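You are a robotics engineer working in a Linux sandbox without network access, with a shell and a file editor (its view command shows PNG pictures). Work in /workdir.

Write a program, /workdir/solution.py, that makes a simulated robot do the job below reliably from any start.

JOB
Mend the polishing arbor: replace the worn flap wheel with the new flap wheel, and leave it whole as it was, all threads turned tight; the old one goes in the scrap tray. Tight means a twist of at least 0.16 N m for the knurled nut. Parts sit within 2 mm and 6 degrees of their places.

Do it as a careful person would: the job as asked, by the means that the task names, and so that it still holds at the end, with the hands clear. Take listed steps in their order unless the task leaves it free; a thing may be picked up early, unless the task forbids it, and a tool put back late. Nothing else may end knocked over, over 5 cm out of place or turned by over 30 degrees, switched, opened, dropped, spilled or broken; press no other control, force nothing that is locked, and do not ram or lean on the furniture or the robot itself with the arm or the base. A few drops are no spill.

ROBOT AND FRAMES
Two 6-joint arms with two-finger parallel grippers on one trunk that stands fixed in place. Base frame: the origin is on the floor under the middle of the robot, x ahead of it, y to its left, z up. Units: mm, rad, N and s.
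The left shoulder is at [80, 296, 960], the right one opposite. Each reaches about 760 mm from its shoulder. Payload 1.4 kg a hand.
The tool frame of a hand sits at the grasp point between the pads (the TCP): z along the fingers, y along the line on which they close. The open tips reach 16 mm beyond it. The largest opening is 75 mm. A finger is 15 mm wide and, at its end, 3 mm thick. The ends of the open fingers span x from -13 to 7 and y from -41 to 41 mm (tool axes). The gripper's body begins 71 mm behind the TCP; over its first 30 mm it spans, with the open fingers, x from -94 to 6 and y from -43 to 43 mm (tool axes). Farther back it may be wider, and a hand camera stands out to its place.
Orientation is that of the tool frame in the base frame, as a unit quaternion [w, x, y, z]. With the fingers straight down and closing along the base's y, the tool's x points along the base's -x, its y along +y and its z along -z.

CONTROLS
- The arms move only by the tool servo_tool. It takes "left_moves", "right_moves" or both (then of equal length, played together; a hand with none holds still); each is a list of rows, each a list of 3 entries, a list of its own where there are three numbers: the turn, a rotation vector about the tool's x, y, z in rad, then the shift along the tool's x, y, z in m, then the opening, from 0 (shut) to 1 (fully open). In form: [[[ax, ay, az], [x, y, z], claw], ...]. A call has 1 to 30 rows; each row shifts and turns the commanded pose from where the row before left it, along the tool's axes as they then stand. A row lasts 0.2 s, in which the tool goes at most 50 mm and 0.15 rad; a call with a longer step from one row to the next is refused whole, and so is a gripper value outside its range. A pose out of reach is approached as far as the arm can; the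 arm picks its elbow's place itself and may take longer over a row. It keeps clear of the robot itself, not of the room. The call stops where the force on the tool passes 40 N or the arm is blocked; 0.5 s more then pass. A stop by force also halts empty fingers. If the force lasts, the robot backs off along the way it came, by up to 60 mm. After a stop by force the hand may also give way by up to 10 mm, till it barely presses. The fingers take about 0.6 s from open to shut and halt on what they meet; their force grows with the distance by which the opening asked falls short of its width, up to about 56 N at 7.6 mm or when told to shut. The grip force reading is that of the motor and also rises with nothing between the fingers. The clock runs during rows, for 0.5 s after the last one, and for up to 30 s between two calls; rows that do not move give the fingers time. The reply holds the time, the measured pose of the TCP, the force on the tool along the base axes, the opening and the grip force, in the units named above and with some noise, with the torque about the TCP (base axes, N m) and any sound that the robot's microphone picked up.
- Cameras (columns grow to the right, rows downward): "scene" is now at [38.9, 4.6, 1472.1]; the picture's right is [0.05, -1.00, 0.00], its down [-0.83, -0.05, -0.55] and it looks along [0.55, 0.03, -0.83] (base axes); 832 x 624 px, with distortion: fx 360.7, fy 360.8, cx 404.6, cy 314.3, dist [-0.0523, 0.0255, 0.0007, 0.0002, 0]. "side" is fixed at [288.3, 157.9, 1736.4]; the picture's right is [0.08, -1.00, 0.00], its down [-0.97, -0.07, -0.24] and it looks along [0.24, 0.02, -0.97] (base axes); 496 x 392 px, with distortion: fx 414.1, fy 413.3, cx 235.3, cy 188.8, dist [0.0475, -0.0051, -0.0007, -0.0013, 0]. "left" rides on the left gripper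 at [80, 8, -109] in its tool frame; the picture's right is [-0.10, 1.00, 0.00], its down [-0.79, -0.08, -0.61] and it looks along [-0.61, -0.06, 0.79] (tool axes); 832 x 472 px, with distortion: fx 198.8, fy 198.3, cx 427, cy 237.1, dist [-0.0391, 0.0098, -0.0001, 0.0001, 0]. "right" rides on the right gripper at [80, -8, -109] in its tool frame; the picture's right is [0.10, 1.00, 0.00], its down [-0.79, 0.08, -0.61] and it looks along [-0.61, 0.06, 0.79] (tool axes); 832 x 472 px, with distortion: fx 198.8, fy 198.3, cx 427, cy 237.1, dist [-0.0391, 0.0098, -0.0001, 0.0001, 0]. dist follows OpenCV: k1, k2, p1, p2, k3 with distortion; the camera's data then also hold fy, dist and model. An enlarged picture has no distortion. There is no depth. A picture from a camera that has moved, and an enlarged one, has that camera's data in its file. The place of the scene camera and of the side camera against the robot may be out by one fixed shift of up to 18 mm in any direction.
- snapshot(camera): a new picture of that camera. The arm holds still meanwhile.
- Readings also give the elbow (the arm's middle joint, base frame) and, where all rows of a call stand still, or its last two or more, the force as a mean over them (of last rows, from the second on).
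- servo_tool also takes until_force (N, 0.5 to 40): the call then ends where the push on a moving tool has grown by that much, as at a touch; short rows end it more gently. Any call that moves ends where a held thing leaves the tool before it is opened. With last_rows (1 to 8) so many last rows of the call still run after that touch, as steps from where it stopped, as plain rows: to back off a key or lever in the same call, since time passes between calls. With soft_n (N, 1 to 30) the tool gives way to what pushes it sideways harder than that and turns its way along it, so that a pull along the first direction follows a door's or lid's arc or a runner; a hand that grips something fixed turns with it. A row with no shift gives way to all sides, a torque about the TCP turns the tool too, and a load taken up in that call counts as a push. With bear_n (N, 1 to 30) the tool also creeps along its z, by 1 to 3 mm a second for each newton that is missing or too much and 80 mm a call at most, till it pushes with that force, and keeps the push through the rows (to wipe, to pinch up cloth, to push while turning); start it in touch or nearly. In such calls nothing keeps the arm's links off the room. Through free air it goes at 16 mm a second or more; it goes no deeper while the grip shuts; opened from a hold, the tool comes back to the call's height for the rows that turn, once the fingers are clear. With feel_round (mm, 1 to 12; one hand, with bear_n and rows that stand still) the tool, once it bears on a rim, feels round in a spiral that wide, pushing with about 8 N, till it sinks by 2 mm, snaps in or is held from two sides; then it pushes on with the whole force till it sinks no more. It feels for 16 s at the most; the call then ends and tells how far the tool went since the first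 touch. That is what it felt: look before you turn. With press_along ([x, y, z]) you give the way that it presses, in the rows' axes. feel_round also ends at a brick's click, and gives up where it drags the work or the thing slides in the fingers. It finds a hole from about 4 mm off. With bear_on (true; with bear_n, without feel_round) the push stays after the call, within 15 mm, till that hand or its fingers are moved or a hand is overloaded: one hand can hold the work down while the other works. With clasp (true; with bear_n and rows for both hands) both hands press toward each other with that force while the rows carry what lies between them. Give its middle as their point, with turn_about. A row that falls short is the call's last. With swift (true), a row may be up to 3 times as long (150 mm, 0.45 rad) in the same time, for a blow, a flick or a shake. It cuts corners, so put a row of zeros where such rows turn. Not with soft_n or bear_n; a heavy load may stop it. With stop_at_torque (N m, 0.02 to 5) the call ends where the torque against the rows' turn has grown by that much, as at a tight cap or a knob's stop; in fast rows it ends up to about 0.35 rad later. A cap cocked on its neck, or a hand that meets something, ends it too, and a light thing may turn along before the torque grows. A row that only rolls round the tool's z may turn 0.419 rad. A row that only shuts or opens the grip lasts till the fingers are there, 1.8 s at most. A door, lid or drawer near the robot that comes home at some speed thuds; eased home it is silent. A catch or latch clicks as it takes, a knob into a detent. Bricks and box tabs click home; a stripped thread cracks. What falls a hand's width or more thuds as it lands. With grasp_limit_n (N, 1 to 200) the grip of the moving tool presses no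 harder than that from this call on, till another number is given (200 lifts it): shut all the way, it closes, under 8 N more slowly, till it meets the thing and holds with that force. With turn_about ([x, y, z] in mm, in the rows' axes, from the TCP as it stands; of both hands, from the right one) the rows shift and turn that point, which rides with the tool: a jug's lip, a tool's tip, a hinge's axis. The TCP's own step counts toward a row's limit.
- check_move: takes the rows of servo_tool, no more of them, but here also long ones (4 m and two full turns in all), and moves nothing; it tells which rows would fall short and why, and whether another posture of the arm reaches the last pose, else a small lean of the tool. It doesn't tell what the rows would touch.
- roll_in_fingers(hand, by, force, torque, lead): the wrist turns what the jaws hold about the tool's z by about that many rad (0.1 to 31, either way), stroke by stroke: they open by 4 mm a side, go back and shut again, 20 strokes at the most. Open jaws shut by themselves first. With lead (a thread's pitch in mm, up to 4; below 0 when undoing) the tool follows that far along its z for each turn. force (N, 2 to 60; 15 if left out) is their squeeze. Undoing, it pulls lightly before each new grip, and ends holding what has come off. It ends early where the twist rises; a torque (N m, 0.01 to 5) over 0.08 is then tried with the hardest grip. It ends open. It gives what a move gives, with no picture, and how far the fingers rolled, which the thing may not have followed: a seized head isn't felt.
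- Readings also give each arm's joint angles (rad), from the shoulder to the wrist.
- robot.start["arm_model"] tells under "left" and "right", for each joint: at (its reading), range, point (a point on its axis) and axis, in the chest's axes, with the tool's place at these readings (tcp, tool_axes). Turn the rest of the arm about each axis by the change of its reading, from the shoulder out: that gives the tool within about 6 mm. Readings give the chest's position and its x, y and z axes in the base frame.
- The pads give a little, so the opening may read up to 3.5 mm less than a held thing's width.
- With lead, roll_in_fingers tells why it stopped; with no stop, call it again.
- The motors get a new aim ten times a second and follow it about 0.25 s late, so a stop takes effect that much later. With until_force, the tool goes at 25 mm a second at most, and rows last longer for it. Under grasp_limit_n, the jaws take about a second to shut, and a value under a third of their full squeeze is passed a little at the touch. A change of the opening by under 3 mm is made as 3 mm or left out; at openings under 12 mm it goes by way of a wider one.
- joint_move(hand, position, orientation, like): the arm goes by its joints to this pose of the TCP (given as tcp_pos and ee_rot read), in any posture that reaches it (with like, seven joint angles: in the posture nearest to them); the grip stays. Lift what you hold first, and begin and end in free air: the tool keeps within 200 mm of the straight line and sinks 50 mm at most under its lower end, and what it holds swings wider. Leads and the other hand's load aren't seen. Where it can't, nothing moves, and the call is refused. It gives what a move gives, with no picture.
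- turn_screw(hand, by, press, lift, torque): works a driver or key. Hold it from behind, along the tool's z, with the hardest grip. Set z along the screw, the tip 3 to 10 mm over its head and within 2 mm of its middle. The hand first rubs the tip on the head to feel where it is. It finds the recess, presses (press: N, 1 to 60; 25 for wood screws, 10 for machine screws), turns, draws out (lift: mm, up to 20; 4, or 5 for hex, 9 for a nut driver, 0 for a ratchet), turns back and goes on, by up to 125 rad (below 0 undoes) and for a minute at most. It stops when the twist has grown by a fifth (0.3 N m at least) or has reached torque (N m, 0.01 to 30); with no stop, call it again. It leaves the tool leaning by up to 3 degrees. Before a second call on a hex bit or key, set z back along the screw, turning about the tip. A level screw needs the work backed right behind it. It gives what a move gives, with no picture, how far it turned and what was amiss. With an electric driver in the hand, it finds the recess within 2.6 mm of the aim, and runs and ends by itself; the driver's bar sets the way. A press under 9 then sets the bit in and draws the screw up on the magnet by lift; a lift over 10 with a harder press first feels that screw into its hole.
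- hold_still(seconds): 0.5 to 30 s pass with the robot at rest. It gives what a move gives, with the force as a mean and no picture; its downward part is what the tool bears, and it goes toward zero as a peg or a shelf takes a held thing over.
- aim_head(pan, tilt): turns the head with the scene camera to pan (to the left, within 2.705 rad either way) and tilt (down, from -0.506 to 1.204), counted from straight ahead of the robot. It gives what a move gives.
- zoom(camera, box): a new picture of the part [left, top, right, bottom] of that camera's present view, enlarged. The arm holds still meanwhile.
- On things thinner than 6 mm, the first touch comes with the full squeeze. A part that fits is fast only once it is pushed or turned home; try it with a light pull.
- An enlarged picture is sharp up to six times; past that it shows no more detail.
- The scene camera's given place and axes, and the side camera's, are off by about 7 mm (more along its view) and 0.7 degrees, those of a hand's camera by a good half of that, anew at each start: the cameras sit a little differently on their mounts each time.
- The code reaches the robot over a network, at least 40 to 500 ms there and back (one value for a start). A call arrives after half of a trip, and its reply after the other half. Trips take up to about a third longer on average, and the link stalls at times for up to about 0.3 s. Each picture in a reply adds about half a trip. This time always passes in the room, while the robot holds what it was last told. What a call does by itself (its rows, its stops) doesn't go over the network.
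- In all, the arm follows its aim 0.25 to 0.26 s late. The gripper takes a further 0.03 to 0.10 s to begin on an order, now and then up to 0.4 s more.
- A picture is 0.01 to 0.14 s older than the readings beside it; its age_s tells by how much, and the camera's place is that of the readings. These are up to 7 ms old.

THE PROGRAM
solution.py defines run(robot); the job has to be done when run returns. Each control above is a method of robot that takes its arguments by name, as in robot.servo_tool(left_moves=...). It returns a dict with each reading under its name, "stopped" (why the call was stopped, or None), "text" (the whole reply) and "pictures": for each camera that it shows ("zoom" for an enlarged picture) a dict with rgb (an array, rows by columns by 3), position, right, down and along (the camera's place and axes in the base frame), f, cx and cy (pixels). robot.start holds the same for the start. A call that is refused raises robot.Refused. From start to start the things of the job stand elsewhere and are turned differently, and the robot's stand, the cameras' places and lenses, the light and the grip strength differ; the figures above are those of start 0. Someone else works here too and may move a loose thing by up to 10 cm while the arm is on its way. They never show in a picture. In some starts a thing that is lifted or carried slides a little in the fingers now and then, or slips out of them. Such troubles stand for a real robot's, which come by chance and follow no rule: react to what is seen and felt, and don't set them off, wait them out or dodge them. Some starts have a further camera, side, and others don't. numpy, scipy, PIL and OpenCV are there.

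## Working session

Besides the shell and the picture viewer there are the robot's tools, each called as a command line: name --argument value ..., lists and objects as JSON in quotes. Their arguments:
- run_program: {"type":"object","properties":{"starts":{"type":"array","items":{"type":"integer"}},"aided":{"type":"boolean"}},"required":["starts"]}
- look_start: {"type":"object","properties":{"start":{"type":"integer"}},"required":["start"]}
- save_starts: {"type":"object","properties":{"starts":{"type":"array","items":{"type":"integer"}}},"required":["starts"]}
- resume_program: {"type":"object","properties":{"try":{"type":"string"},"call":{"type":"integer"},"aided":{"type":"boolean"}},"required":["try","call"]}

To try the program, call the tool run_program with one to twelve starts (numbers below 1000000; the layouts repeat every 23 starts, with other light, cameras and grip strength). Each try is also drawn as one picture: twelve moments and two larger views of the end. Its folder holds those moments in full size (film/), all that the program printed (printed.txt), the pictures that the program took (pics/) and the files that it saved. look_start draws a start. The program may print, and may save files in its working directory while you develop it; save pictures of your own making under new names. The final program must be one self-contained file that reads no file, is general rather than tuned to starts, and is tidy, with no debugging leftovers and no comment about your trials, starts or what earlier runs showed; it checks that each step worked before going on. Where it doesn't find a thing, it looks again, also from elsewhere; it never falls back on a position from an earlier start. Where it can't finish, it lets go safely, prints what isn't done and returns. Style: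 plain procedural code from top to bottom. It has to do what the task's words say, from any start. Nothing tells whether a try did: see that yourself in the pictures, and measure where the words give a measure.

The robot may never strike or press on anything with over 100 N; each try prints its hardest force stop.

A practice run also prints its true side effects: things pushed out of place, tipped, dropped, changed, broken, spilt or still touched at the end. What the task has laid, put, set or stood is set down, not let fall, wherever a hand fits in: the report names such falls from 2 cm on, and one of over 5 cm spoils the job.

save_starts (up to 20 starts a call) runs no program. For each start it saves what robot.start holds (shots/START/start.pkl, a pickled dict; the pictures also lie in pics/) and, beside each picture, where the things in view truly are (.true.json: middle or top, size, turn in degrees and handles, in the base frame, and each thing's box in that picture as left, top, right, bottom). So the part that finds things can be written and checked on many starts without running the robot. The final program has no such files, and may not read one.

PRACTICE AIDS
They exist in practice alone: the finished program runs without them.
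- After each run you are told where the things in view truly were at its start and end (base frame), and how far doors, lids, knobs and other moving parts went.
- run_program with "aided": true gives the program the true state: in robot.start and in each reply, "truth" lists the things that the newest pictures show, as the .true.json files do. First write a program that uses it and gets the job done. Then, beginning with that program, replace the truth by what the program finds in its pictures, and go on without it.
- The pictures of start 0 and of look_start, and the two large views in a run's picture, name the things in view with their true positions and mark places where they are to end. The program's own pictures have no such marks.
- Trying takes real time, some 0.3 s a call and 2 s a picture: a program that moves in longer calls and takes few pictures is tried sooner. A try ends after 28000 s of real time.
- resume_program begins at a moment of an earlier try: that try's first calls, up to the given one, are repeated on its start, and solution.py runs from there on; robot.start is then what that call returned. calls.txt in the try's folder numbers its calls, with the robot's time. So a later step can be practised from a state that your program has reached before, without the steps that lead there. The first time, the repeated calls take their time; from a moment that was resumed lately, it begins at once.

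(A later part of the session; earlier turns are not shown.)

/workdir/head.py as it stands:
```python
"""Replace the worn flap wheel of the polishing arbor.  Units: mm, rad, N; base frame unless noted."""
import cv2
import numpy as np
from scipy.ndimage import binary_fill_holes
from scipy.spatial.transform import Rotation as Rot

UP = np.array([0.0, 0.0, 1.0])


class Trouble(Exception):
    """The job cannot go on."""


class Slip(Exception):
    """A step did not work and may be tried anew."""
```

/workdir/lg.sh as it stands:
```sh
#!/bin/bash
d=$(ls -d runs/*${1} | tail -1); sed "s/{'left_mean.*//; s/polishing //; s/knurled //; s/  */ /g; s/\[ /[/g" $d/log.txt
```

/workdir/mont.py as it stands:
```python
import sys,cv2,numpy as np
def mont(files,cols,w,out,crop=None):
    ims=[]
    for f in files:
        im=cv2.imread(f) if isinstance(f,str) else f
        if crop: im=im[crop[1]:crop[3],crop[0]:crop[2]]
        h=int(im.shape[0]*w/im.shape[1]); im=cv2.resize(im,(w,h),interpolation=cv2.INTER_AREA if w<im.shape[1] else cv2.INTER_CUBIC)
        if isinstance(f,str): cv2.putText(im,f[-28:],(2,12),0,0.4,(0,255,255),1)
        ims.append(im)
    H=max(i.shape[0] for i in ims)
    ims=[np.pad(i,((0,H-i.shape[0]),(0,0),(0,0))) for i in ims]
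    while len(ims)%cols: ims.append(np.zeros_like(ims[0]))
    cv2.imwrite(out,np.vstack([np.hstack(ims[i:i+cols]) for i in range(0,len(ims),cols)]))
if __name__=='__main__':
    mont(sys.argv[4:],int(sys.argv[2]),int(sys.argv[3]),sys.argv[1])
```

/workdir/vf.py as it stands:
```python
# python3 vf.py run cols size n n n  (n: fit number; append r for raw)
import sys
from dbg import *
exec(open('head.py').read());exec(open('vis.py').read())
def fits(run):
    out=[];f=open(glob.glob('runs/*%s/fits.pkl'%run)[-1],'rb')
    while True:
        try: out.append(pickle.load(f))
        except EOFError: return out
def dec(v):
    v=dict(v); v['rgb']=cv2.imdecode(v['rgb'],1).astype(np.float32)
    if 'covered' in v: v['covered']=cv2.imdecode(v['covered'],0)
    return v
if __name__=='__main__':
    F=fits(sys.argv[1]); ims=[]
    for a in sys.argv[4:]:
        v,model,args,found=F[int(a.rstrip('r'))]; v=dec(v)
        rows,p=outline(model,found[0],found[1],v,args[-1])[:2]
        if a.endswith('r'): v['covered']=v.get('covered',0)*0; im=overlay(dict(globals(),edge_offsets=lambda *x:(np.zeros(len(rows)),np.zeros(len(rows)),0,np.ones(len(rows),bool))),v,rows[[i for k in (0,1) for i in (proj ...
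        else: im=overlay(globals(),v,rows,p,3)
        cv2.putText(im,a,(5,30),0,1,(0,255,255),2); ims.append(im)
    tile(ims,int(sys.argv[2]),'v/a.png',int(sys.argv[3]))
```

View /workdir/runs/019_start3/film.png

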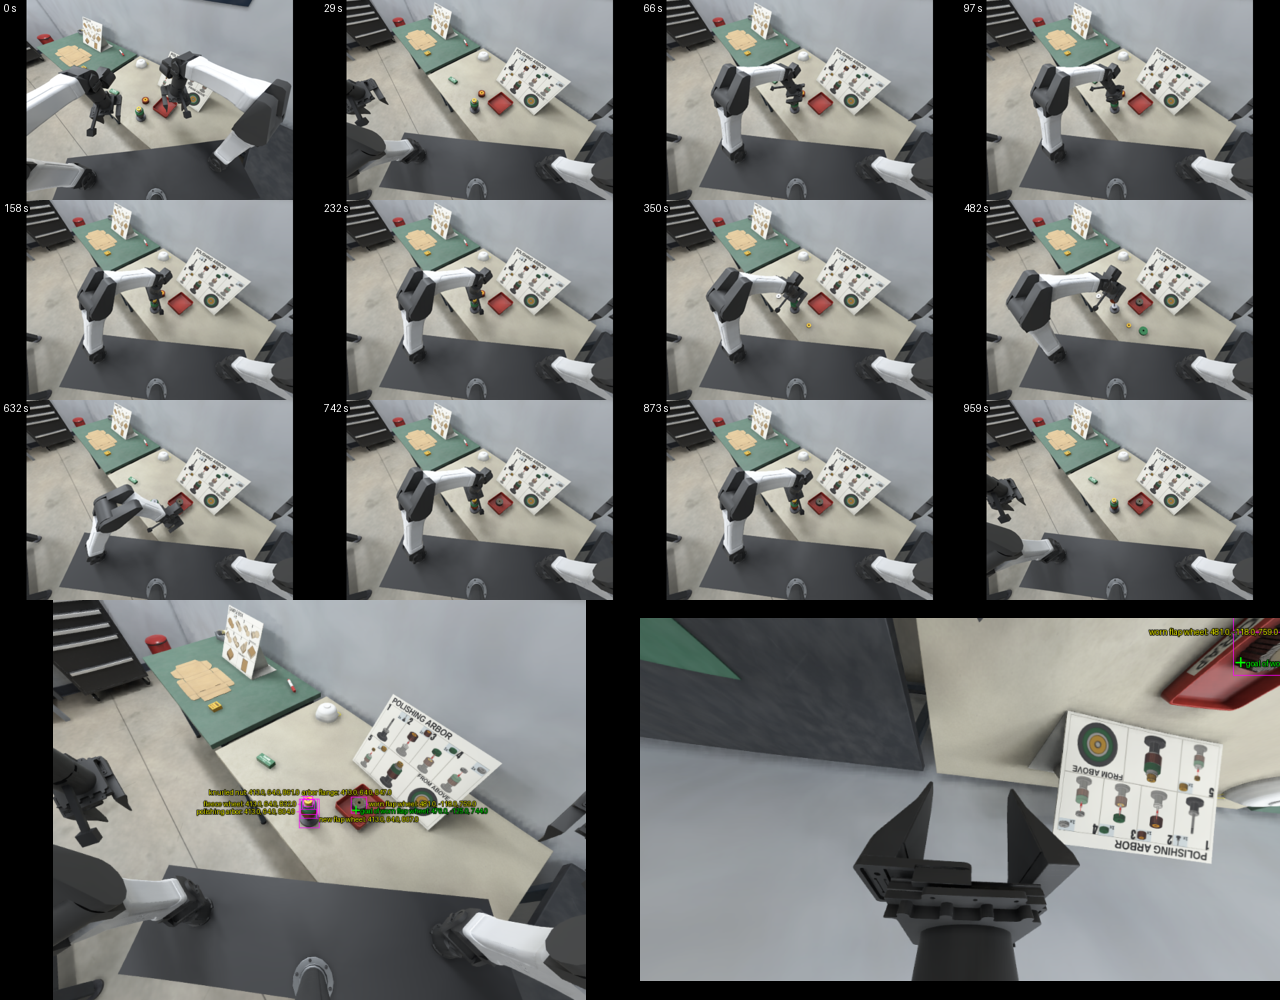

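```bash
cd /workdir && ./lg.sh 019_start3 | head -32 | cut -c1-170; echo ......; ./lg.sh 019_start6 | grep -B22 -A22 "^SLIP" | cut -c1-190
```

```text
 . 2.1 l [231.5 470. 1038.1] lag [-1.8 -4. -2.3] [-0.3 0.7 0.1] w 75.0 F [-2. -3. -3.3] M [-0.04 0.02 0.02] 
 . 3.0 l [231. 470.3 1038. ] lag [-0.5 0.3 -0.1] [0.1 0. 0. ] w 75.0 F [0. 1. 1.6] M [-0.03 0. -0.05] 
 . 5.7 r [230.6 -469.3 1038.9] lag [-2.7 4.7 -1.5] [0.3 0.7 -0.1] w 75.0 F [-3.4 2.6 -4.3] M [0.06 0.07 0.03] 
 . 6.6 r [230.3 -469.4 1038.9] lag [-0.3 -0.1 0. ] [0. 0. 0.] w 75.0 F [0.4 0.1 0.1] M [-0.02 -0.03 0. ] 
 fit#0 [424. 60. 740.] -> [415.4 56.95 758.21] [-0. 0.] 0.602
spot [424. 60. 740.] 0.385 -> [415.4 56.95 758.21] 0.602 0.527
tray [512. -136. 740. 0.] -> [494. -136. 740. 236.] 0.942 1.0
 fit#1 [568. 16. 740.] -> [556.94 14.29 755.68] [-0. 0.] 0.854
spot [568. 16. 740.] 0.702 -> [556.94 14.29 755.68] 0.854 0.847
SURVEY [425.06 58.19 740. ] [494. -136. 740. 236.] {'new wheel': array([568.33, 14.42, 740. ])} ['worn wheel', 'fleece wheel', 'flange', 'nut'] offset [0. 0. 0.] t 6.6
 . 11.5 l [231.1 470.3 1038. ] lag [-0.4 0.3 -0.1] [0. 0. 0.] w 75.0 F [0.3 0.5 -0.1] M [0. 0.01 0.02] 
 . 15.8 l [397.7 76.7 915.5] lag [-1.8 4.5 -1.9] [0.3 0.3 0.8] w 75.0 F [-3.7 2.7 -0.5] M [0.04 0.02 0.04] 
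fingers left [-1.91 1.58 2.91] 0.861
 fit#2 [425.06 58.19 740. ] -> [438.21 49.51 735.36] [-2.14 1.33] 0.357
 fit#3 [438.21 49.51 735.36] -> [438.34 49.42 735.72] [-2.36 1.51] 0.353
 fit#4 [421.83 60.32 740.12] -> [399.57 75.75 734.21] [7.25 -4.59] 0.492
 fit#5 [399.57 75.75 734.21] -> [399.06 76.09 735.64] [7.66 -4.13] 0.471
 fit#6 [428.29 56.07 740.12] -> [437.75 49.85 742.58] [-3.87 3.28] 0.339
 fit#7 [437.75 49.85 742.58] -> [437.87 49.77 743.75] [-4.27 3.67] 0.321
 fit#8 [426.17 59.76 740.03] -> [438.21 49.51 735.31] [-2.14 1.32] 0.362
 fit#9 [438.21 49.51 735.31] -> [438.32 49.44 735.69] [-2.34 1.5 ] 0.356
 fit#10 [424.05 56.57 740.03] -> [438.23 49.48 735.62] [-2.22 1.43] 0.339
 fit#11 [438.23 49.48 735.62] -> [438.33 49.43 735.77] [-2.37 1.52] 0.353
 fit#12 [425.06 58.19 740. ] -> [437.93 49.87 736.58] [-2.36 1.47] 0.388
 fit#13 [437.93 49.87 736.58] -> [438.03 49.81 736.66] [-2.58 1.61] 0.385
 fit#14 [421.83 60.32 740.12] -> [436.37 51.25 745.01] [1.27 -1.96] 0.351
 fit#15 [436.37 51.25 745.01] -> [436.22 51.37 745.41] [1.39 -2.08] 0.327
 fit#16 [428.29 56.07 740.12] -> [436.87 50.67 744.71] [-4.22 3.65] 0.427
 fit#17 [436.87 50.67 744.71] -> [436.91 50.62 745.2 ] [-4.39 3.84] 0.433
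 fit#18 [426.17 59.76 740.03] -> [437.76 50.02 738.53] [-2.78 1.98] 0.38
 fit#19 [437.76 50.02 738.53] -> [437.88 49.91 737.9 ] [-2.8 1.86] 0.377
 fit#20 [424.05 56.57 740.03] -> [437.38 50.29 740.54] [-3.17 2.52] 0.354
......
 . 557.5 l [376.8 -17.5 815. ] lag [3.1 -2.3 8.6] [-0.6 -0.5 -0.2] w 74.8 F [0.3 -0.6 1.8] M [0.08 0.07 -0.02] 
 fit#269 [381.04 -19.26 735.72] -> [378.92 -19.23 736.48] [0.7 -0.75] 0.68
 fit#270 [378.92 -19.23 736.48] -> [378.86 -19.16 736.56] [0.74 -0.8 ] 0.688
 . 559.2 l [376.6 -16.8 776.5] lag [3.1 -2.6 8. ] [-0.6 -0.7 -0.2] w 74.8 F [1.4 -1.7 0.6] M [0.03 0.08 -0.04] 
 fit#271 [379.87 -20.26 736.62] -> [377.38 -18.24 738.69] [0.56 -0.42] 0.683
 fit#272 [377.38 -18.24 738.69] -> [377.25 -18.09 738.82] [0.63 -0.48] 0.683
 truth flange [378, -26, 745] y-93 t0;
 . 560.5 l [373.8 -12.4 757.9] lag [3.1 -0. 6.5] [0.1 -0.4 -0. ] w 74.8 F [1.1 -1.2 0.4] M [0.07 -0.03 0.02] 
 left [0.69 -2.85 -1.06] [-0.52 -0.57 -0.3 ] sag [-0.31 1.43 -2.93]
 . 563.3 l [374.2 -14.6 758.3] lag [-0.6 2.1 -1.5] [0.4 0.2 0.3] w 74.8 F [1.9 -2.6 -0.9] M [0.05 0.05 -0.02] 
 left [0.29 -0.65 -1.46] [-0.38 -0.23 -0.29] sag [-0.52 1.89 -1.9 ]
 . 565.2 l [374.3 -14.7 758.4] lag [-0.5 2. -1.4] [0.4 0.2 0.2] w 38.6 F [1.7 -1.5 0.3] M [-0.03 0.02 0.02] 
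 fit#273 [377.89 -18.18 738.84] -> [376.55 -16.58 739.72] [0.45 -0.1 ] 0.827
 fit#274 [376.55 -16.58 739.72] -> [376.43 -16.46 739.81] [0.51 -0.13] 0.827
held flange [6.72 0.2 17.55] [-0.5 0.01 -0.87] 0.827
 . 567.0 l [372.2 -12.9 809.9] lag [-5.9 6.9 -11.2] [1.4 1.5 0.1] w 38.6 F [-0.4 0.6 -3.4] M [-0.03 -0.03 -0.06] 
 truth flange [376, -24, 796] y-93 t1;
PUT ON flange t 567.0
 fit#275 [373.64 -14.02 791.19] -> [377.42 -17.98 788.11] [1.46 -1.5 ] 0.971
 fit#276 [377.42 -17.98 788.11] -> [377.48 -18.05 788.05] [1.41 -1.46] 0.981
held flange [3.14 0.03 22.84] [-0.48 -0. -0.88] 0.981
 . 568.8 l [373.2 -13.9 915.2] lag [-137.9 -59.2 17.3] [0.3 0.6 -15.6] w 0.0 F [-1.2 0.9 -3. ] M [-0.05 -0.06 0. ] stopped in row 5 (left hand): the held thing left the tool; the commanded p
SLIP flange stopped in row 5 (left hand): the held thing left the tool; the commanded pose is now the measured one t 568.8
 truth flange [371, -22, 745] y-94 t0; arbor [517, 33, 804] y-76 t0;
 . 570.0 l [373.1 -13.8 914.8] lag [-0.1 0.1 -0.4] [0. 0.1 -0. ] w 74.8 F [0. 1.1 0.3] M [-0.02 0.02 -0.03] 
 . 571.0 l [372.9 -13.5 952.9] lag [-1. 1.1 -8.3] [0.7 0.6 0. ] w 74.8 F [-2.9 2.3 -3.5] M [-0.06 -0.07 -0.03] 
 . 574.4 l [229.4 470.5 1038.2] lag [-0.1 -1.9 -1.7] [0. -0.1 0.3] w 74.8 F [-1.8 -2.9 -4.3] M [-0.04 -0.03 0.05] 
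 . 575.2 l [229.3 470.5 1039.2] lag [-0.1 0. 1. ] [0.1 0.1 -0.1] w 74.8 F [-0.8 0.3 0.3] M [-0.05 0.05 -0.03] 
 fit#277 [524. 40. 740.] -> [521.41 39.45 738.94] [-0. 0.] 0.768
spot [524. 40. 740.] 0.598 -> [521.41 39.45 738.94] 0.768 0.784
tray [500. -320. 740. 0.] -> [490. -304. 740. 156.] 0.812 1.0
 fit#278 [376. -16. 740.] -> [372.88 -15.3 743.05] [-0. -0.] 0.754
spot [376. -16. 740.] 0.917 -> [372.88 -15.3 743.05] 0.754 0.914
 fit#279 [404. 88. 740.] -> [399.01 86.9 740.71] [-0. 0.] 0.983
spot [404. 88. 740.] 0.623 -> [399.01 86.9 740.71] 0.983 0.817
 fit#280 [248. 260. 740.] -> [238.29 252.74 753.64] [0. 0.] 0.054
spot [248. 260. 740.] 0.371 -> [238.29 252.74 753.64] 0.054 0.363
 fit#281 [256. -552. 740.] -> [253.87 -567.2 720.85] [-0. -0.] 0.049
spot [256. -552. 740.] 0.369 -> [253.87 -567.2 720.85] 0.049 0.326
 fit#282 [248. 572. 740.] -> [241.06 554.7 750.91] [-0. 0.] 0.054
spot [248. 572. 740.] 0.368 -> [241.06 554.7 750.91] 0.054 0.331
 fit#283 [252. 220. 740.] -> [249.86 226.37 715.64] [0. -0.] 0.062
spot [252. 220. 740.] 0.363 -> [249.86 226.37 715.64] 0.062 0.314
 fit#284 [508. -300. 740.] -> [507.77 -303.03 731.02] [0. 0.] 0.781
spot [508. -300. 740.] 0.42 -> [507.77 -303.03 731.02] 0.781 0.459
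```

```bash
cd /workdir && ./lg.sh 019_start11 | grep -v "^spot\|^ fit#\|^ left" | grep -B14 -A2 "^SLIP" | cut -c1-170
```

```text
 . 358.1 r [453.2 -75.1 828.8] lag [-1. -3.8 1.1] [-0.3 -0.3 -0.7] w 75.0 F [-3.2 -1.8 0.4] M [-0.02 0.01 -0.05] 
fingers right [4.97 4.03 0.47] 0.889
 . 362.3 r [459.2 -29.1 782.8] lag [-1. -3.1 3.8] [-0.2 -0. 0.3] w 75.0 F [-5.4 -5.8 1.2] M [0.06 0. 0.12] 
 truth worn wheel [460, -50, 755] y-129 t0;
 . 364.4 r [479.6 -25. 770.9] lag [-1.3 4.7 4.1] [0.7 -0.3 0.1] w 75.0 F [-5.4 -3.4 0.5] M [0.06 -0.05 -0.03] 
 truth worn wheel [460, -50, 755] y-128 t0;
 . 365.5 r [474. -23.7 770.4] lag [2.2 -0.9 3.9] [0.7 -0.1 0.2] w 75.0 F [-6.9 -4.8 1.8] M [0.08 -0.03 0.05] 
 truth worn wheel [460, -50, 755] y-128 t0;
 . 367.3 r [474.1 -22. 761.7] lag [5.6 4.3 38.1] [0.5 -0.3 0.5] w 74.8 F [-3.4 -2.6 16.7] M [-0.11 0.19 -0.03] 
 . 371.0 r [474.2 -22.2 762.3] lag [1.4 -0.3 29.4] [0.5 0.2 0.2] w 74.8 F [-4.1 -3.5 13.8] M [0.16 0.37 0.12] 
 . 374.6 r [474. -22.1 762. ] lag [2.2 -0.4 31.9] [0.5 0. 0.3] w 74.8 F [-5.3 -6.2 15.6] M [0.26 0.39 0.17] 
 . 378.2 r [474. -22. 761.9] lag [3. -0.4 34.6] [0.6 -0.1 0.3] w 74.8 F [-4.8 -4.8 14. ] M [0.18 0.38 0.16] 
 . 381.9 r [473.9 -22.1 761.6] lag [3.7 -0.6 37.1] [0.6 -0.1 0.3] w 74.8 F [-6.8 -7.2 17.3] M [0.19 0.4 0.11] 
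 . 383.1 r [482.1 -13.6 762.3] lag [11.9 7.9 37.8] [2. -2.2 0.2] w 0.0 F [-5.6 -4.8 14.3] M [-0.07 0.1 0.07] 
SLIP worn wheel the fingers missed the worn wheel t 383.1
 truth worn wheel [437, -49, 755] y-150 t0; arbor [390, 130, 804] y-115 t0;
 . 384.7 r [483.6 -13.5 765.5] lag [13.4 8. 41. ] [2.1 -2.6 0.2] w 75.0 F [1. 0.2 0. ] M [-0.02 0.06 0. ] {'right hand out of reach, approached as far as the arm can': "r
--
PICK left new wheel (np.float64(-0.19513382856293102), 0.44) t 425.4
 . 426.2 l [230.8 469.1 1040.7] lag [-0.2 0.1 -0.2] [-0. -0. 0.1] w 73.7 F [0.2 0.2 0. ] M [0. 0.01 -0.02] 
 . 427.9 r [439.5 -260.2 955.1] lag [-0.7 -1. -7.8] [-0.1 1. 0.1] w 73.8 F [-0.5 0.4 -2.7] M [0.02 -0.1 0.07] 
 . 430.9 r [233.1 -469.7 1040.9] lag [2.2 1.5 -1.6] [-0.1 -0.4 0.6] w 73.8 F [-2. 3.6 -3.4] M [-0.04 -0.03 0.08] 
 . 431.7 r [233.4 -469.3 1041. ] lag [0.3 0.4 0.1] [-0. 0. 0.3] w 73.8 F [-0.6 0.8 -1.2] M [-0.01 0. 0.03] 
 . 435.5 l [425.7 228.2 816.8] lag [-3. 3.2 1.3] [0. 0.2 0.7] w 73.7 F [-0.2 0.2 0.6] M [-0.04 0.12 0.03] 
 . 436.9 l [420.9 231.4 801.6] lag [1.7 0.4 4.4] [-0.6 -0.1 0.4] w 73.7 F [-1.1 0.2 1.8] M [-0.04 0.06 0. ] 
 truth new wheel [429, 236, 755] y165 t0;
 . 438.4 l [420.6 232.5 770.2] lag [2.3 -0.2 5.3] [0.1 -0.4 0.3] w 73.7 F [0.5 -0.7 2.1] M [0.07 0.06 0.01] 
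 . 441.2 l [422.1 231.1 769.4] lag [-1.9 0.2 -2.6] [0. 0.4 0.1] w 73.7 F [-2.1 0.6 0.3] M [-0.04 0.01 -0.07] 
 . 444.0 l [425. 230.6 771.5] lag [-0.4 -0.2 -2.3] [0. 0.2 -0. ] w 73.7 F [2.5 -0.5 -2. ] M [0.02 0.03 0.03] 
 . 445.5 l [424.6 230.9 771.4] lag [-0.8 0.1 -2.4] [0. 0.3 -0. ] w 54.9 F [1.1 -0.4 1.2] M [0. 0.05 0.01] 
held new wheel [5.09 -0.13 22.68] [-0.45 0. -0.89] 0.668
 . 447.4 l [426.2 231.4 824.2] lag [-3.6 1.2 -9. ] [0.1 0.8 0.1] w 0.0 F [-0.5 0.2 -1.8] M [-0.03 -0.05 0.04] stopped in row 5 (left hand): the held thing left the tool; 
SLIP new wheel stopped in row 5 (left hand): the held thing left the tool; the commanded pose is now the measured one t 447.4
 truth new wheel [429, 226, 755] y161 t0; arbor [390, 130, 804] y-115 t0;
 . 448.6 l [426.1 231.4 823.7] lag [-0.1 0. -0.5] [0. 0. 0.] w 75.0 F [-0.6 -0.2 -0.5] M [0. 0.01 -0.05] 
 . 450.2 l [425.2 230.7 952.9] lag [-2.3 -0.4 -7.4] [0.3 1. -0.3] w 75.0 F [0.6 1. -1.2] M [0. -0.06 -0.04] 
 . 452.6 l [230.9 470.5 1041.1] lag [0.3 -0.8 1.1] [0.2 0.1 0.3] w 75.0 F [-1.7 -2.4 -4.1] M [0.04 -0.06 0.08] 
 . 453.5 l [230.8 470.5 1041.1] lag [-0.1 0. 0. ] [0.1 -0.1 0. ] w 75.0 F [-0.5 -1.3 -0.6] M [-0.03 0. -0.02] 
tray [448. -292. 740. 0.] -> [440. -276. 740. 156.] 0.851 1.0
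SURVEY [388.8 120.37 740. ] [440. -276. 740. 156.] {'flange': array([505.21, 31.7 , 740. ]), 'fleece wheel': array([508.72, 343.64, 740. ]), 'new wheel': array([428.49, 2
PICK left new wheel (np.float64(-0.22104010514255157), 0.44) t 453.5
 . 460.5 l [230.7 470.6 1041.1] lag [-0.2 0.1 0. ] [0.1 -0.1 0. ] w 75.0 F [0.1 -0.2 -0.1] M [0.01 -0.01 0. ] 
 . 464.3 l [422.5 218.7 816. ] lag [-6.2 3.8 0.5] [0.2 0.3 1.1] w 75.0 F [-3.1 1.6 1.3] M [0.03 0.03 0.06] 
 . 465.5 l [419.9 220.6 802.6] lag [0.8 -1.6 4.8] [0.3 -0.7 0.2] w 75.0 F [1. -1.1 1.7] M [0.07 0.1 0.09] 
 truth new wheel [429, 226, 755] y161 t0;
 . 467.0 l [428.1 221.6 773. ] lag [-2.5 0.1 2. ] [0.2 0. 0.1] w 75.0 F [-3.7 -0.2 1.1] M [0.04 0.02 0.02] 
 . 468.5 l [429. 221.5 772.7] lag [-1.6 -0. 1.7] [0.2 0. 0.2] w 54.7 F [-2.1 1. 2. ] M [0.05 -0.01 -0.01] 
held new wheel [9.66 -0.14 22.62] [-0.43 0. -0.9 ] 0.6
 . 472.1 l [429.1 220.9 825.7] lag [-4.4 0.4 -6.8] [0.2 0.9 -0.2] w 0.0 F [-0.6 -0.2 0.2] M [0.01 0.03 0. ] stopped in row 5 (left hand): the held thing left the tool; th
SLIP new wheel stopped in row 5 (left hand): the held thing left the tool; the commanded pose is now the measured one t 472.1
 truth new wheel [429, 220, 755] y159 t0; arbor [390, 130, 804] y-115 t0;
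 . 473.5 l [429.1 220.8 825.8] lag [0. -0.1 0.1] [0. 0. 0.] w 74.8 F [0.1 0.1 -1.1] M [-0.01 -0.02 -0.02] 
```

```bash
cd /workdir && ./lg.sh 019_start7 | grep -v "^spot\|^ fit#\|^ left" | grep -B26 -A10 "^SLIP" | cut -c1-170; echo; ./lg.sh 019_start10 | grep -v "^spot\|^ fit#\|^ left" | grep -m1 -B14 -A2 "^SLIP" | cut -c1-170
```

```text
arbor [480.27 88.49 743.26] skew [3.21 0.42 -0.01]
miss [-0.29 -1.07 132.7 ] [0.69 -0.36]
 truth new wheel [481, 89, 887] y-35 t1; arbor [483, 89, 804] y-111 t0;
held new wheel [9. -0.24 23.76] [-0.42 0.01 -0.91] 0.59
 . 456.0 l [478.1 88.8 900.7] lag [-2.9 1.3 -5.4] [0.4 0.7 -0.1] w 54.8 F [-0.2 1.4 -1.1] M [0.03 -0.03 0.03] 
 . 458.9 l [479.9 89. 902. ] lag [-1.5 1. -4.7] [0.3 0.4 -0.1] w 54.8 F [1.2 -0.6 -0.2] M [0. 0.02 0.01] 
 . 461.8 l [477.8 89.5 901. ] lag [-2.7 1.2 -5.4] [0.6 0.8 -0.2] w 54.8 F [-1.2 0.8 -1.7] M [-0.02 -0.03 -0.02] 
 . 464.7 l [478.3 89.6 901.5] lag [-2.7 1.4 -5.3] [0.4 0.8 -0.3] w 54.8 F [0.5 0.5 -1.7] M [-0.04 0.01 -0.03] 
arbor [479.85 87.58 742.97] skew [3.27 0.46 -0.01]
miss [-0.26 1.29 133.17] [0.87 -0.5 ]
 truth new wheel [481, 91, 887] y-35 t1; arbor [483, 89, 804] y-111 t0;
held new wheel [8.97 -0.25 23.81] [-0.42 0.01 -0.91] 0.585
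 . 469.2 l [479.8 88.6 902. ] lag [-1. 1.4 -4.6] [0.4 0.4 -0. ] w 54.8 F [1.5 -0.6 -0.8] M [0.04 0.02 0.04] 
 . 472.1 l [478.3 90.1 900.8] lag [-1.3 2.9 -5.4] [0.3 0.7 0.2] w 54.8 F [-2.7 1.3 -1.9] M [-0.01 -0.09 0.02] 
 . 475.0 l [478.4 88.1 901.7] lag [-1.1 2. -4.9] [0.3 0.6 0.2] w 54.8 F [0.5 -0.1 -0.2] M [0.04 0.03 0.02] 
arbor [479.27 86.58 742.94] skew [3.22 0.57 -0.01]
miss [0.55 0.67 133.37] [0.66 -0.23]
 truth new wheel [482, 91, 888] y-35 t1; arbor [483, 89, 804] y-111 t0;
 . 480.2 l [478.3 87.1 888.5] lag [-0.4 1.7 -3.8] [0.1 0.1 0.1] w 54.8 F [-2.1 0.6 -1.8] M [-0.06 -0.04 0.03] 
arbor [479.32 87.06 743.26] skew [3.24 0.59 -0.01]
held new wheel [9.06 -0.25 23.67] [-0.43 0.01 -0.9 ] 0.575
down [0.53 -0.79 119.96] [0.24 -0.2 ]
 truth new wheel [482, 89, 874] y-35 t2; arbor [483, 89, 804] y-111 t0;
 . 484.5 l [478.9 87.1 829.7] lag [3.3 -2. 9.4] [-0.3 -1.1 -0. ] w 54.8 F [0.1 0.1 4.3] M [0.1 0.16 0. ] 
 . 488.2 l [479.2 86.9 826. ] lag [0.4 1.1 3.5] [0. -0.1 0.1] w 54.8 F [-0.6 0.8 0.9] M [0.1 0.1 0.03] 
 truth new wheel [483, 89, 812] y-35 t2; arbor [483, 89, 804] y-111 t0;
SLIP new wheel the new wheel sticks on the shaft t 488.2
 truth new wheel [483, 89, 812] y-35 t2; arbor [483, 89, 804] y-111 t0;
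 . 489.9 l [479.1 87.1 951.6] lag [-2.2 2.8 -15. ] [0.7 1.5 -0.1] w 54.8 F [0.6 0.5 -3.2] M [-0.05 -0.03 -0.03] 
 . 493.1 l [232.5 470. 1041.1] lag [0.7 0.8 -3.8] [0.1 0.5 -0.1] w 54.8 F [1. -1.7 -1. ] M [0.08 0.05 0.02] 
 . 494.1 l [232.5 470. 1040.9] lag [0. 0. -0.2] [0. 0. 0.] w 54.8 F [-0.1 -0.2 -0.8] M [-0.05 -0.03 -0.01] 
tray [496. -180. 740. 0.] -> [484. -162. 740. 156.] 0.832 1.0
SURVEY [480.87 87.88 740. ] [484. -162. 740. 156.] {'flange': array([373.11, 172.89, 740. ]), 'fleece wheel': array([373.53, 6.02, 740. ]), 'nut': array([468.56, 219.21, 
PUT ON new wheel t 494.1
held new wheel [9.17 -0.19 23.46] [-0.43 0. -0.9 ] 0.545
 . 506.5 l [478.2 91.6 911.2] lag [-4. 7.2 1. ] [0.3 0.5 0.9] w 54.8 F [-4.8 2.3 -1.3] M [0.05 0. 0.06] 
arbor [479.3 86.06 743.19] skew [3.24 0.45 -0.01]

 . 370.1 r [378.9 -74. 801.7] lag [-4.4 -3.7 -0. ] [-0.3 0.7 0. ] w 75.1 F [-3.2 -3.9 0.8] M [-0.06 0.06 0.07] 
 truth worn wheel [385, -86, 755] y157 t0;
 . 371.6 r [375.6 -75.9 770.9] lag [0.9 3.1 6.4] [0.3 -0.8 -0.1] w 75.1 F [-0.8 -1.1 3.4] M [-0.07 0.09 -0.05] 
 . 374.4 r [377. -73.6 770.1] lag [-1.8 1. -1.8] [-0.2 0.3 0.2] w 75.1 F [-0.2 -0.6 -0.5] M [0.04 -0.07 0.02] 
 . 377.2 r [378.3 -74.6 771.7] lag [-1.8 0.7 -1.5] [-0.1 0.4 0.3] w 75.1 F [0.6 0.3 0. ] M [0.01 0.03 0. ] 
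 . 378.7 r [378.3 -75.3 771.8] lag [-1.8 0. -1.4] [-0.3 0.3 0.2] w 54.8 F [-2. 0. 0.2] M [0.04 -0.03 -0.01] 
held worn wheel [4.66 0.1 24.29] [-0.41 -0. -0.91] 0.592
 . 380.6 r [378.3 -77. 823.8] lag [-5.3 -3.6 -9.4] [-0.7 0.9 -0. ] w 54.8 F [0.4 0.3 -2.3] M [0.03 -0.07 -0.01] 
 truth worn wheel [384, -86, 807] y156 t0;
 . 383.0 r [295.5 -249.1 826.4] lag [2.2 0.8 -2.5] [-0.2 0.1 0.1] w 54.8 F [2.6 2. -1.3] M [-0.01 0.01 -0.04] 
tray [302. -248. 740. 78.] -> [308. -244. 740. 76.] 0.932 0.902
 truth tray [300, -244, 757] y-135 t0;
held worn wheel [3.55 -0.48 25.32] [-0.4 0.01 -0.91] 0.569
 . 384.9 r [298.7 -243.9 797.3] lag [2.3 -0.5 20.3] [-0.4 -0.1 -0.2] w 54.8 F [-0.3 -0.5 0.4] M [-0.06 0.01 0.03] {'right hand out of reach, approached as far as the arm 
SLIP worn wheel the worn wheel does not come to stand t 384.9
 truth worn wheel [302, -248, 783] y128 t3; arbor [462, 49, 804] y175 t0;
 . 386.9 r [302.1 -244.5 973. ] lag [0.6 -0.2 13.1] [-0.2 1.1 0. ] w 54.8 F [1.6 -0.8 -2.7] M [0.04 -0.12 0.05] 
```

```bash
cd /workdir && ./lg.sh 019_start11 | sed -n '/PICK right worn/,/^SLIP/p' | head -60 | cut -c1-150 | grep -v "^ left" | head -44; grep -h "out of reach" runs/019_start*/log.txt | sed 's/.*{//' | cut -c1-330 | sort | uniq -c | head
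```

```text
PICK right worn wheel (np.float64(0.5197967187050063), 0.44) t 346.5
 . 347.3 r [230.9 -469.1 1037.8] lag [0. 0.3 0. ] [-0.1 0. -0.1] w 75.0 F [0.1 -0.3 0.2] M [0. -0.03 -0.01] 
 . 348.9 l [457.4 -69.7 959.1] lag [2.6 1.1 9. ] [-1.1 -1. -0.1] w 73.7 F [-5.7 5.7 -2.6] M [-0.08 -0.06 -0.03] 
 . 352.6 l [231. 469. 1040.9] lag [0.2 -1.6 -1.2] [0.5 -0. 0.2] w 73.7 F [-1.4 -2.4 -3.2] M [0.05 -0.03 0.04] 
 . 353.4 l [230.8 469.3 1040.9] lag [-0.2 0.3 0. ] [0.1 0. 0.2] w 73.7 F [0.3 0.9 0.8] M [-0.03 0.04 -0.04] 
 . 358.1 r [453.2 -75.1 828.8] lag [-1. -3.8 1.1] [-0.3 -0.3 -0.7] w 75.0 F [-3.2 -1.8 0.4] M [-0.02 0.01 -0.05] 
fingers right [4.97 4.03 0.47] 0.889
 fit#115 [455.19 -73.85 753.27] -> [450.4 -57.47 738.97] [2.51 -1.37] 0.295
 fit#116 [450.4 -57.47 738.97] -> [449.57 -57.59 739.36] [3.61 -1.92] 0.312
 fit#117 [454.41 -74.3 753.3 ] -> [453.95 -52.51 732.55] [3.44 3.5 ] 0.286
 fit#118 [453.95 -52.51 732.55] -> [455.27 -51. 730.65] [3.4 5.03] 0.339
 fit#119 [455.97 -73.41 753.3 ] -> [454.25 -54.29 736.28] [-2.19 -4.14] 0.272
 fit#120 [454.25 -54.29 736.28] -> [452.75 -54.54 737.27] [-2.45 -6.8 ] 0.243
 fit#121 [454.98 -73.45 753.28] -> [452.16 -52.4 733.76] [2.83 -5.38] 0.326
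 fit#122 [452.16 -52.4 733.76] -> [450.17 -53.58 735.62] [4.4 -6.72] 0.312
 fit#123 [455.42 -74.24 753.28] -> [455.69 -52.42 732.77] [-0.8 2.39] 0.312
 fit#124 [455.69 -52.42 732.77] -> [454.84 -51.75 731.73] [1.9 2.38] 0.268
 fit#125 [455.19 -73.85 753.27] -> [457.53 -27.92 726.45] [1.03 -3.11] 0.295
 fit#126 [457.53 -27.92 726.45] -> [458.88 -26.75 725.34] [1.3 -0.43] 0.348
 fit#127 [454.41 -74.3 753.3 ] -> [449. -34.78 735.16] [2.24 1.36] 0.254
 fit#128 [449. -34.78 735.16] -> [450.25 -33.73 734.18] [3.98 2.02] 0.246
 fit#129 [455.97 -73.41 753.3 ] -> [460.55 -25.56 723.67] [-2.74 -3.2 ] 0.299
 fit#130 [460.55 -25.56 723.67] -> [461.24 -24.97 722.98] [-3.68 -3.85] 0.321
 fit#131 [454.98 -73.45 753.28] -> [441.62 -40.62 744.41] [1.07 0.81] 0.272
 fit#132 [441.62 -40.62 744.41] -> [441.33 -40.9 744.63] [1.31 1.18] 0.272
 fit#133 [455.42 -74.24 753.28] -> [450.83 -33.5 733.49] [-1.75 -0.83] 0.246
 fit#134 [450.83 -33.5 733.49] -> [451.95 -32.52 732.59] [-0.26 -0.02] 0.263
 . 362.3 r [459.2 -29.1 782.8] lag [-1. -3.1 3.8] [-0.2 -0. 0.3] w 75.0 F [-5.4 -5.8 1.2] M [0.06 0. 0.12] 
 fit#135 [461.23 -27.53 725.13] -> [471.71 -29.71 721.12] [-2.6 -0.6] 0.295
 fit#136 [471.71 -29.71 721.12] -> [472.01 -29.62 720.94] [-3.06 -0.65] 0.281
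 fit#137 [460.45 -27.98 725.16] -> [470.66 -30.35 719.28] [1.59 2.47] 0.295
 fit#138 [470.66 -30.35 719.28] -> [471.47 -30.1 718.67] [0.89 3.06] 0.304
 fit#139 [462.01 -27.08 725.16] -> [474.07 -28.89 726.85] [-6.4 -0.83] 0.339
 fit#140 [474.07 -28.89 726.85] -> [474.24 -28.83 726.76] [-6.72 -0.88] 0.357
 fit#141 [461.02 -27.13 725.14] -> [471.13 -29.92 721.78] [-1.28 -0.1 ] 0.312
 fit#142 [471.13 -29.92 721.78] -> [471.47 -29.88 721.57] [-1.6 0.2] 0.339
 fit#143 [461.47 -27.92 725.14] -> [473.61 -29.36 726.81] [-3.85 1.72] 0.353
 fit#144 [473.61 -29.36 726.81] -> [473.91 -29.1 726.64] [-4.17 1.5 ] 0.339
 fit#145 [461.23 -27.53 725.13] -> [482.66 -26.19 715.73] [-1.15 -0.03] 0.357
 fit#146 [482.66 -26.19 715.73] -> [482.58 -26.34 713.95] [0.08 1.26] 0.411
 truth worn wheel [460, -50, 755] y-129 t0;
 . 364.4 r [479.6 -25. 770.9] lag [-1.3 4.7 4.1] [0.7 -0.3 0.1] w 75.0 F [-5.4 -3.4 0.5] M [0.06 -0.05 -0.03] 
 fit#147 [482.67 -24.83 714.06] -> [476.43 -25.08 713.67] [-0.29 2.83] 0.348
 fit#148 [476.43 -25.08 713.67] -> [476.42 -25.11 713.66] [-0.17 3.03] 0.366
      1 'right hand out of reach, approached as far as the arm can': "row 1 (row 1: the arm can't take that pose from this posture; short by 0.0 mm and 0.052 rad)"}
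      1 'right hand out of reach, approached as far as the arm can': "row 3 (row 3: the arm would meet the robot's body; short by 4.0 mm and 0.0 rad)"}
      1 'right hand out of reach, approached as far as the arm can': "row 3 (row 3: the arm would meet the robot's body; short by 5.0 mm and 0.0 rad)"}
      1 'right hand out of reach, approached as far as the arm can': "row 4 (row 4: the arm would meet the robot's body; short by 5.0 mm and 0.0 rad)"}
      1 'right hand out of reach, approached as far as the arm can': "row 4 (row 4: the arm would meet the robot's body; short by 7.0 mm and 0.0 rad)"}
      2 'right hand out of reach, approached as far as the arm can': "row 4 (row 4: the arm would meet the robot's body; short by 9.0 mm and 0.0 rad)"}
```

```bash
cd /workdir && ./lg.sh 019_start11 | grep -B14 "PICK right worn" | cut -c1-150; python3 vf.py 019_start11 4 440 116r 116 126 136
```

```text
 fit#111 [390.96 117.53 890.73] -> [390.45 117.61 891.05] [1.02 1.3 ] 0.54
 fit#112 [390.45 117.61 891.05] -> [390.4 117.63 891.08] [1.05 1.31] 0.552
held worn wheel [7.81 -0.64 21.97] [-0.42 0.03 -0.91] 0.552
 . 339.7 l [447.8 -65.3 814.3] lag [1.1 0.1 7.3] [-0.6 0.2 0.5] w 54.7 F [-0.5 -0.3 1.7] M [0.06 0.08 0.02] 
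 fit#113 [449.15 -66.61 791.05] -> [449.02 -66.46 791.09] [0.67 -0.55] 0.477
 fit#114 [449.02 -66.46 791.09] -> [449.02 -66.48 791.08] [0.69 -0.54] 0.489
held worn wheel [7.96 -0.63 21.86] [-0.42 0.03 -0.91] 0.489
 . 341.4 l [450.8 -64.9 777.2] lag [1.9 -2.8 10.1] [-0.6 -0.4 0.2] w 54.7 F [-0.3 0.4 1.7] M [0.06 0.02 0.04] 
 . 342.9 l [453.3 -72. 776.4] lag [7.8 -6.8 27.2] [-1.9 -1.6 0.1] w 54.7 F [-1.4 1.7 6.6] M [0.09 0.28 -0.02] 
 . 343.9 l [453. -70.5 778.1] lag [-0.5 2.3 -0.4] [0.3 0.2 0.1] w 54.7 F [-2.3 2. 0.4] M [0.08 0.03 -0.06] 
 . 344.9 l [453.3 -70.3 778.2] lag [-0.2 2.5 -0.3] [0.3 0.2 0.2] w 73.7 F [-2.7 2.8 0.3] M [0.05 -0.01 -0.01] 
 . 346.5 l [454.4 -69.8 838.1] lag [-1.5 3.6 -12.8] [0.9 0.9 -0.1] w 73.7 F [0. 0.7 -2.2] M [-0.07 -0.03 -0.03] 
PUT worn wheel [455.19 -73.85 753.27] t 346.5
 truth worn wheel [460, -51, 755] y-129 t0;
PICK right worn wheel (np.float64(0.5197967187050063), 0.44) t 346.5
--
 fit#155 [392. 120. 740.] -> [386.99 119.71 743.78] [-0. 0.] 0.72
spot [392. 120. 740.] 0.918 -> [386.99 119.71 743.78] 0.72 0.919
tray [448. -292. 740. 0.] -> [440. -276. 740. 156.] 0.85 1.0
 fit#156 [508. 32. 740.] -> [499.11 31.19 749.49] [-0. 0.] 0.823
spot [508. 32. 740.] 0.825 -> [499.11 31.19 749.49] 0.823 0.781
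 fit#157 [508. 344. 740.] -> [503.94 340.09 747.37] [-0. 0.] 0.953
spot [508. 344. 740.] 0.677 -> [503.94 340.09 747.37] 0.953 0.943
 fit#158 [428. 228. 740.] -> [425.51 225.54 745.49] [-0. 0.] 0.819
spot [428. 228. 740.] 0.716 -> [425.51 225.54 745.49] 0.819 0.833
 fit#159 [364. -24. 740.] -> [357.6 -22.98 750.77] [-0. 0.] 1.0
spot [364. -24. 740.] 0.631 -> [357.6 -22.98 750.77] 1.0 0.766
 fit#160 [436. -60. 740.] -> [437.25 -60.56 742.18] [-0. -0.] 0.665
spot [436. -60. 740.] 0.841 -> [437.25 -60.56 742.18] 0.665 0.765
SURVEY [388.82 120.38 740. ] [440. -276. 740. 156.] {'flange': array([505.22, 31.71, 740. ]), 'fleece wheel': array([508.71, 343.64, 740. ]), 'new whe
PICK right worn wheel (np.float64(0.563852106151895), 0.44) t 391.4
```

View /workdir/v/a.png

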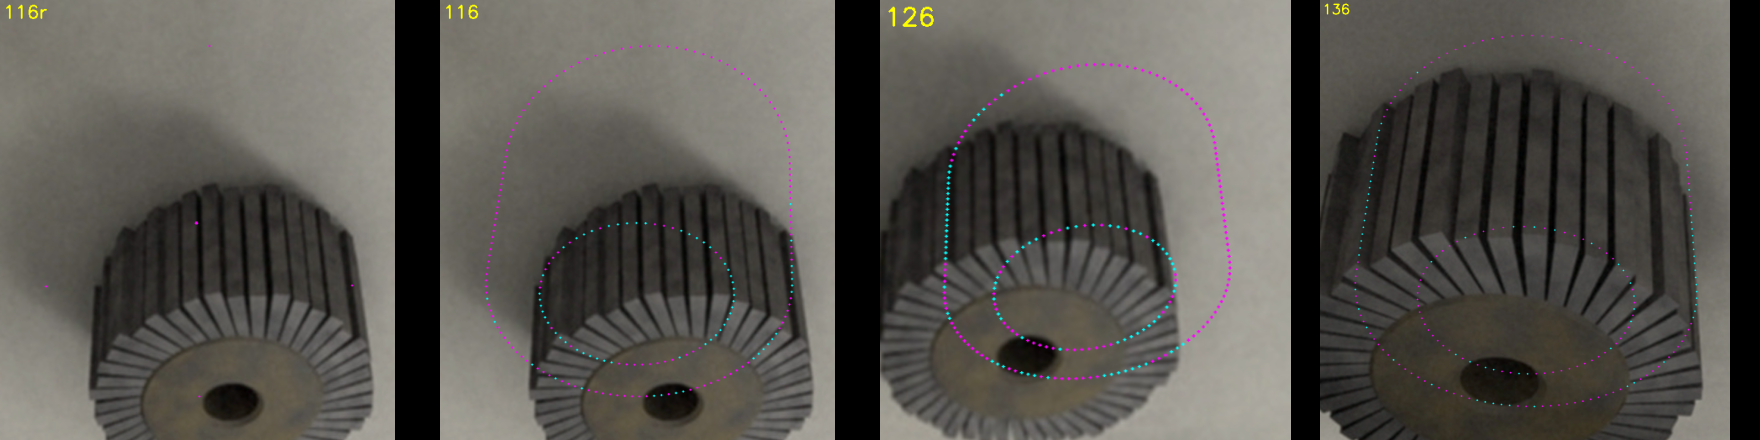

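```bash
cd /workdir; grep -n "check_move" *.py | head; grep -rh "check" runs/*/printed.txt | head -5 | cut -c1-400; cat vf.py dbg.py
```

```text
# python3 vf.py run cols size n n n  (n: fit number; append r for raw)
import sys
from dbg import *
exec(open('head.py').read());exec(open('vis.py').read())
def fits(run):
    out=[];f=open(glob.glob('runs/*%s/fits.pkl'%run)[-1],'rb')
    while True:
        try: out.append(pickle.load(f))
        except EOFError: return out
def dec(v):
    v=dict(v); v['rgb']=cv2.imdecode(v['rgb'],1).astype(np.float32)
    if 'covered' in v: v['covered']=cv2.imdecode(v['covered'],0)
    return v
if __name__=='__main__':
    F=fits(sys.argv[1]); ims=[]
    for a in sys.argv[4:]:
        v,model,args,found=F[int(a.rstrip('r'))]; v=dec(v)
        rows,p=outline(model,found[0],found[1],v,args[-1])[:2]
        if a.endswith('r'): v['covered']=v.get('covered',0)*0; im=overlay(dict(globals(),edge_offsets=lambda *x:(np.zeros(len(rows)),np.zeros(len(rows)),0,np.ones(len(rows),bool))),v,rows[[i for k in (0,1) for i in (project(v,rows[:,0])[:,k].argmin(),project(v,rows[:,0])[:,k].argmax())]*1+[0]*(len(rows)-4)],p,3)
        else: im=overlay(globals(),v,rows,p,3)
        cv2.putText(im,a,(5,30),0,1,(0,255,255),2); ims.append(im)
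    tile(ims,int(sys.argv[2]),'v/a.png',int(sys.argv[3]))
import numpy as np, cv2, pickle, json, glob
from scipy.spatial.transform import Rotation as Rot
np.set_printoptions(precision=2,suppress=True,linewidth=200)
from mont import mont
def loadpic(f):
    p=json.load(open(f[:-4]+'.json')); p['rgb']=cv2.imread(f)[...,::-1]; return p
def overlay(G,view,rows,paints,k=2,pad=25,crop=True,gamma=0.8):
    im=(255*(view['rgb'][...,::-1]/255.)**gamma).astype(np.uint8)
    im=cv2.resize(im,None,fx=k,fy=k,interpolation=cv2.INTER_CUBIC)
    off,st,n,ok=G['edge_offsets'](view,rows,paints,1.5)
    px=G['project'](view,rows[:,0])
    for p,o,s,g in zip(px,off,st,ok):
        if g: cv2.circle(im,tuple(int(v) for v in np.rint(((p+.5)*k-.5)*16)),20,(255,255,0) if abs(o)<1.3 and s>.25 else (255,0,255),-1,cv2.LINE_AA,4)
    if crop and ok.any():
        a=np.maximum(px[ok].min(0)-pad,0)*k;b=(px[ok].max(0)+pad)*k
        im=im[int(a[1]):int(b[1]),int(a[0]):int(b[0])]
    return im
def tile(ims,cols,out,size=500):
    o=[]
    for im in ims:
        s=size/max(im.shape[:2]); im=cv2.resize(im,None,fx=s,fy=s,interpolation=cv2.INTER_AREA)
        o.append(np.pad(im,((0,size-im.shape[0]),(0,size-im.shape[1]),(0,0))))
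    while len(o)%cols:o.append(o[0]*0)
    cv2.imwrite(out,np.vstack([np.hstack(o[i:i+cols]) for i in range(0,len(o),cols)]))
```

```bash
cd /workdir
./lg.sh 019_start8 | grep "CHECKPOINT 8"; grep -n " 1073\.\| 1066\.\| 106[789]\." runs/019_start8/calls.txt; ./lg.sh 019_start8 | grep -B16 "^TIGHT" | cut -c1-160
```

```text
CHECKPOINT 8 t 1066.5
482:482 1066.5 s servo_tool
483:483 1066.8 s zoom
484:484 1068.7 s servo_tool
486:486 1073.3 s joint_move
arbor [503.91 41.53 739.42] skew [-2.9 -1.33 0. ]
 fit#408 [503.91 41.53 853.87] -> [504.76 42.14 852.88] [-0. 0.] 0.863
nut rise 0.961 off [0.85 0.6 -0.5 ] 0.863
 left [-1.04 0.48 -0.93] [0.05 -0.72 0.63] sag [0.55 1.34 1.27]
 . 1062.9 l [497.9 43.3 870.5] lag [51.7 -19. 74. ] [-5. -14.7 1.7] w 28.6 F [-2. 0.1 18.9] M [0.01 -0.22 0.39] 
 truth nut [503, 40, 861] y18 t0; arbor [503, 40, 804] y-123 t0;
twist 0.305 0.448
 . 1064.2 l [498. 43.6 870.3] lag [53.4 -20.5 74.3] [-5. -14.9 2. ] w 28.6 F [0. -0.5 18.4] M [0.11 -0.1 0.38] 
 truth nut [503, 40, 861] y16 t0; arbor [503, 40, 804] y-123 t0;
twist 0.295 0.498
 . 1066.5 l [497.9 40.9 874.3] lag [0.7 4. -0.7] [0.5 0.7 0.5] w 46.8 F [0.2 0.4 -0.2] M [0.03 0. 0.08] 
 fit#409 [503.91 41.53 739.42] -> [503.83 41.42 739.19] [-0.06 0.07] 0.797
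 fit#410 [503.83 41.42 739.19] -> [503.83 41.42 739.19] [-0.06 0.07] 0.797
arbor [503.69 41.59 739.19] skew [-2.83 -1.27 0.01]
 fit#411 [503.69 41.59 853.15] -> [502.26 41.7 853.79] [0. 0.] 0.89
nut rise 0.92 off [-1.43 0.11 0.68] 0.89
TIGHT t 1066.5
```

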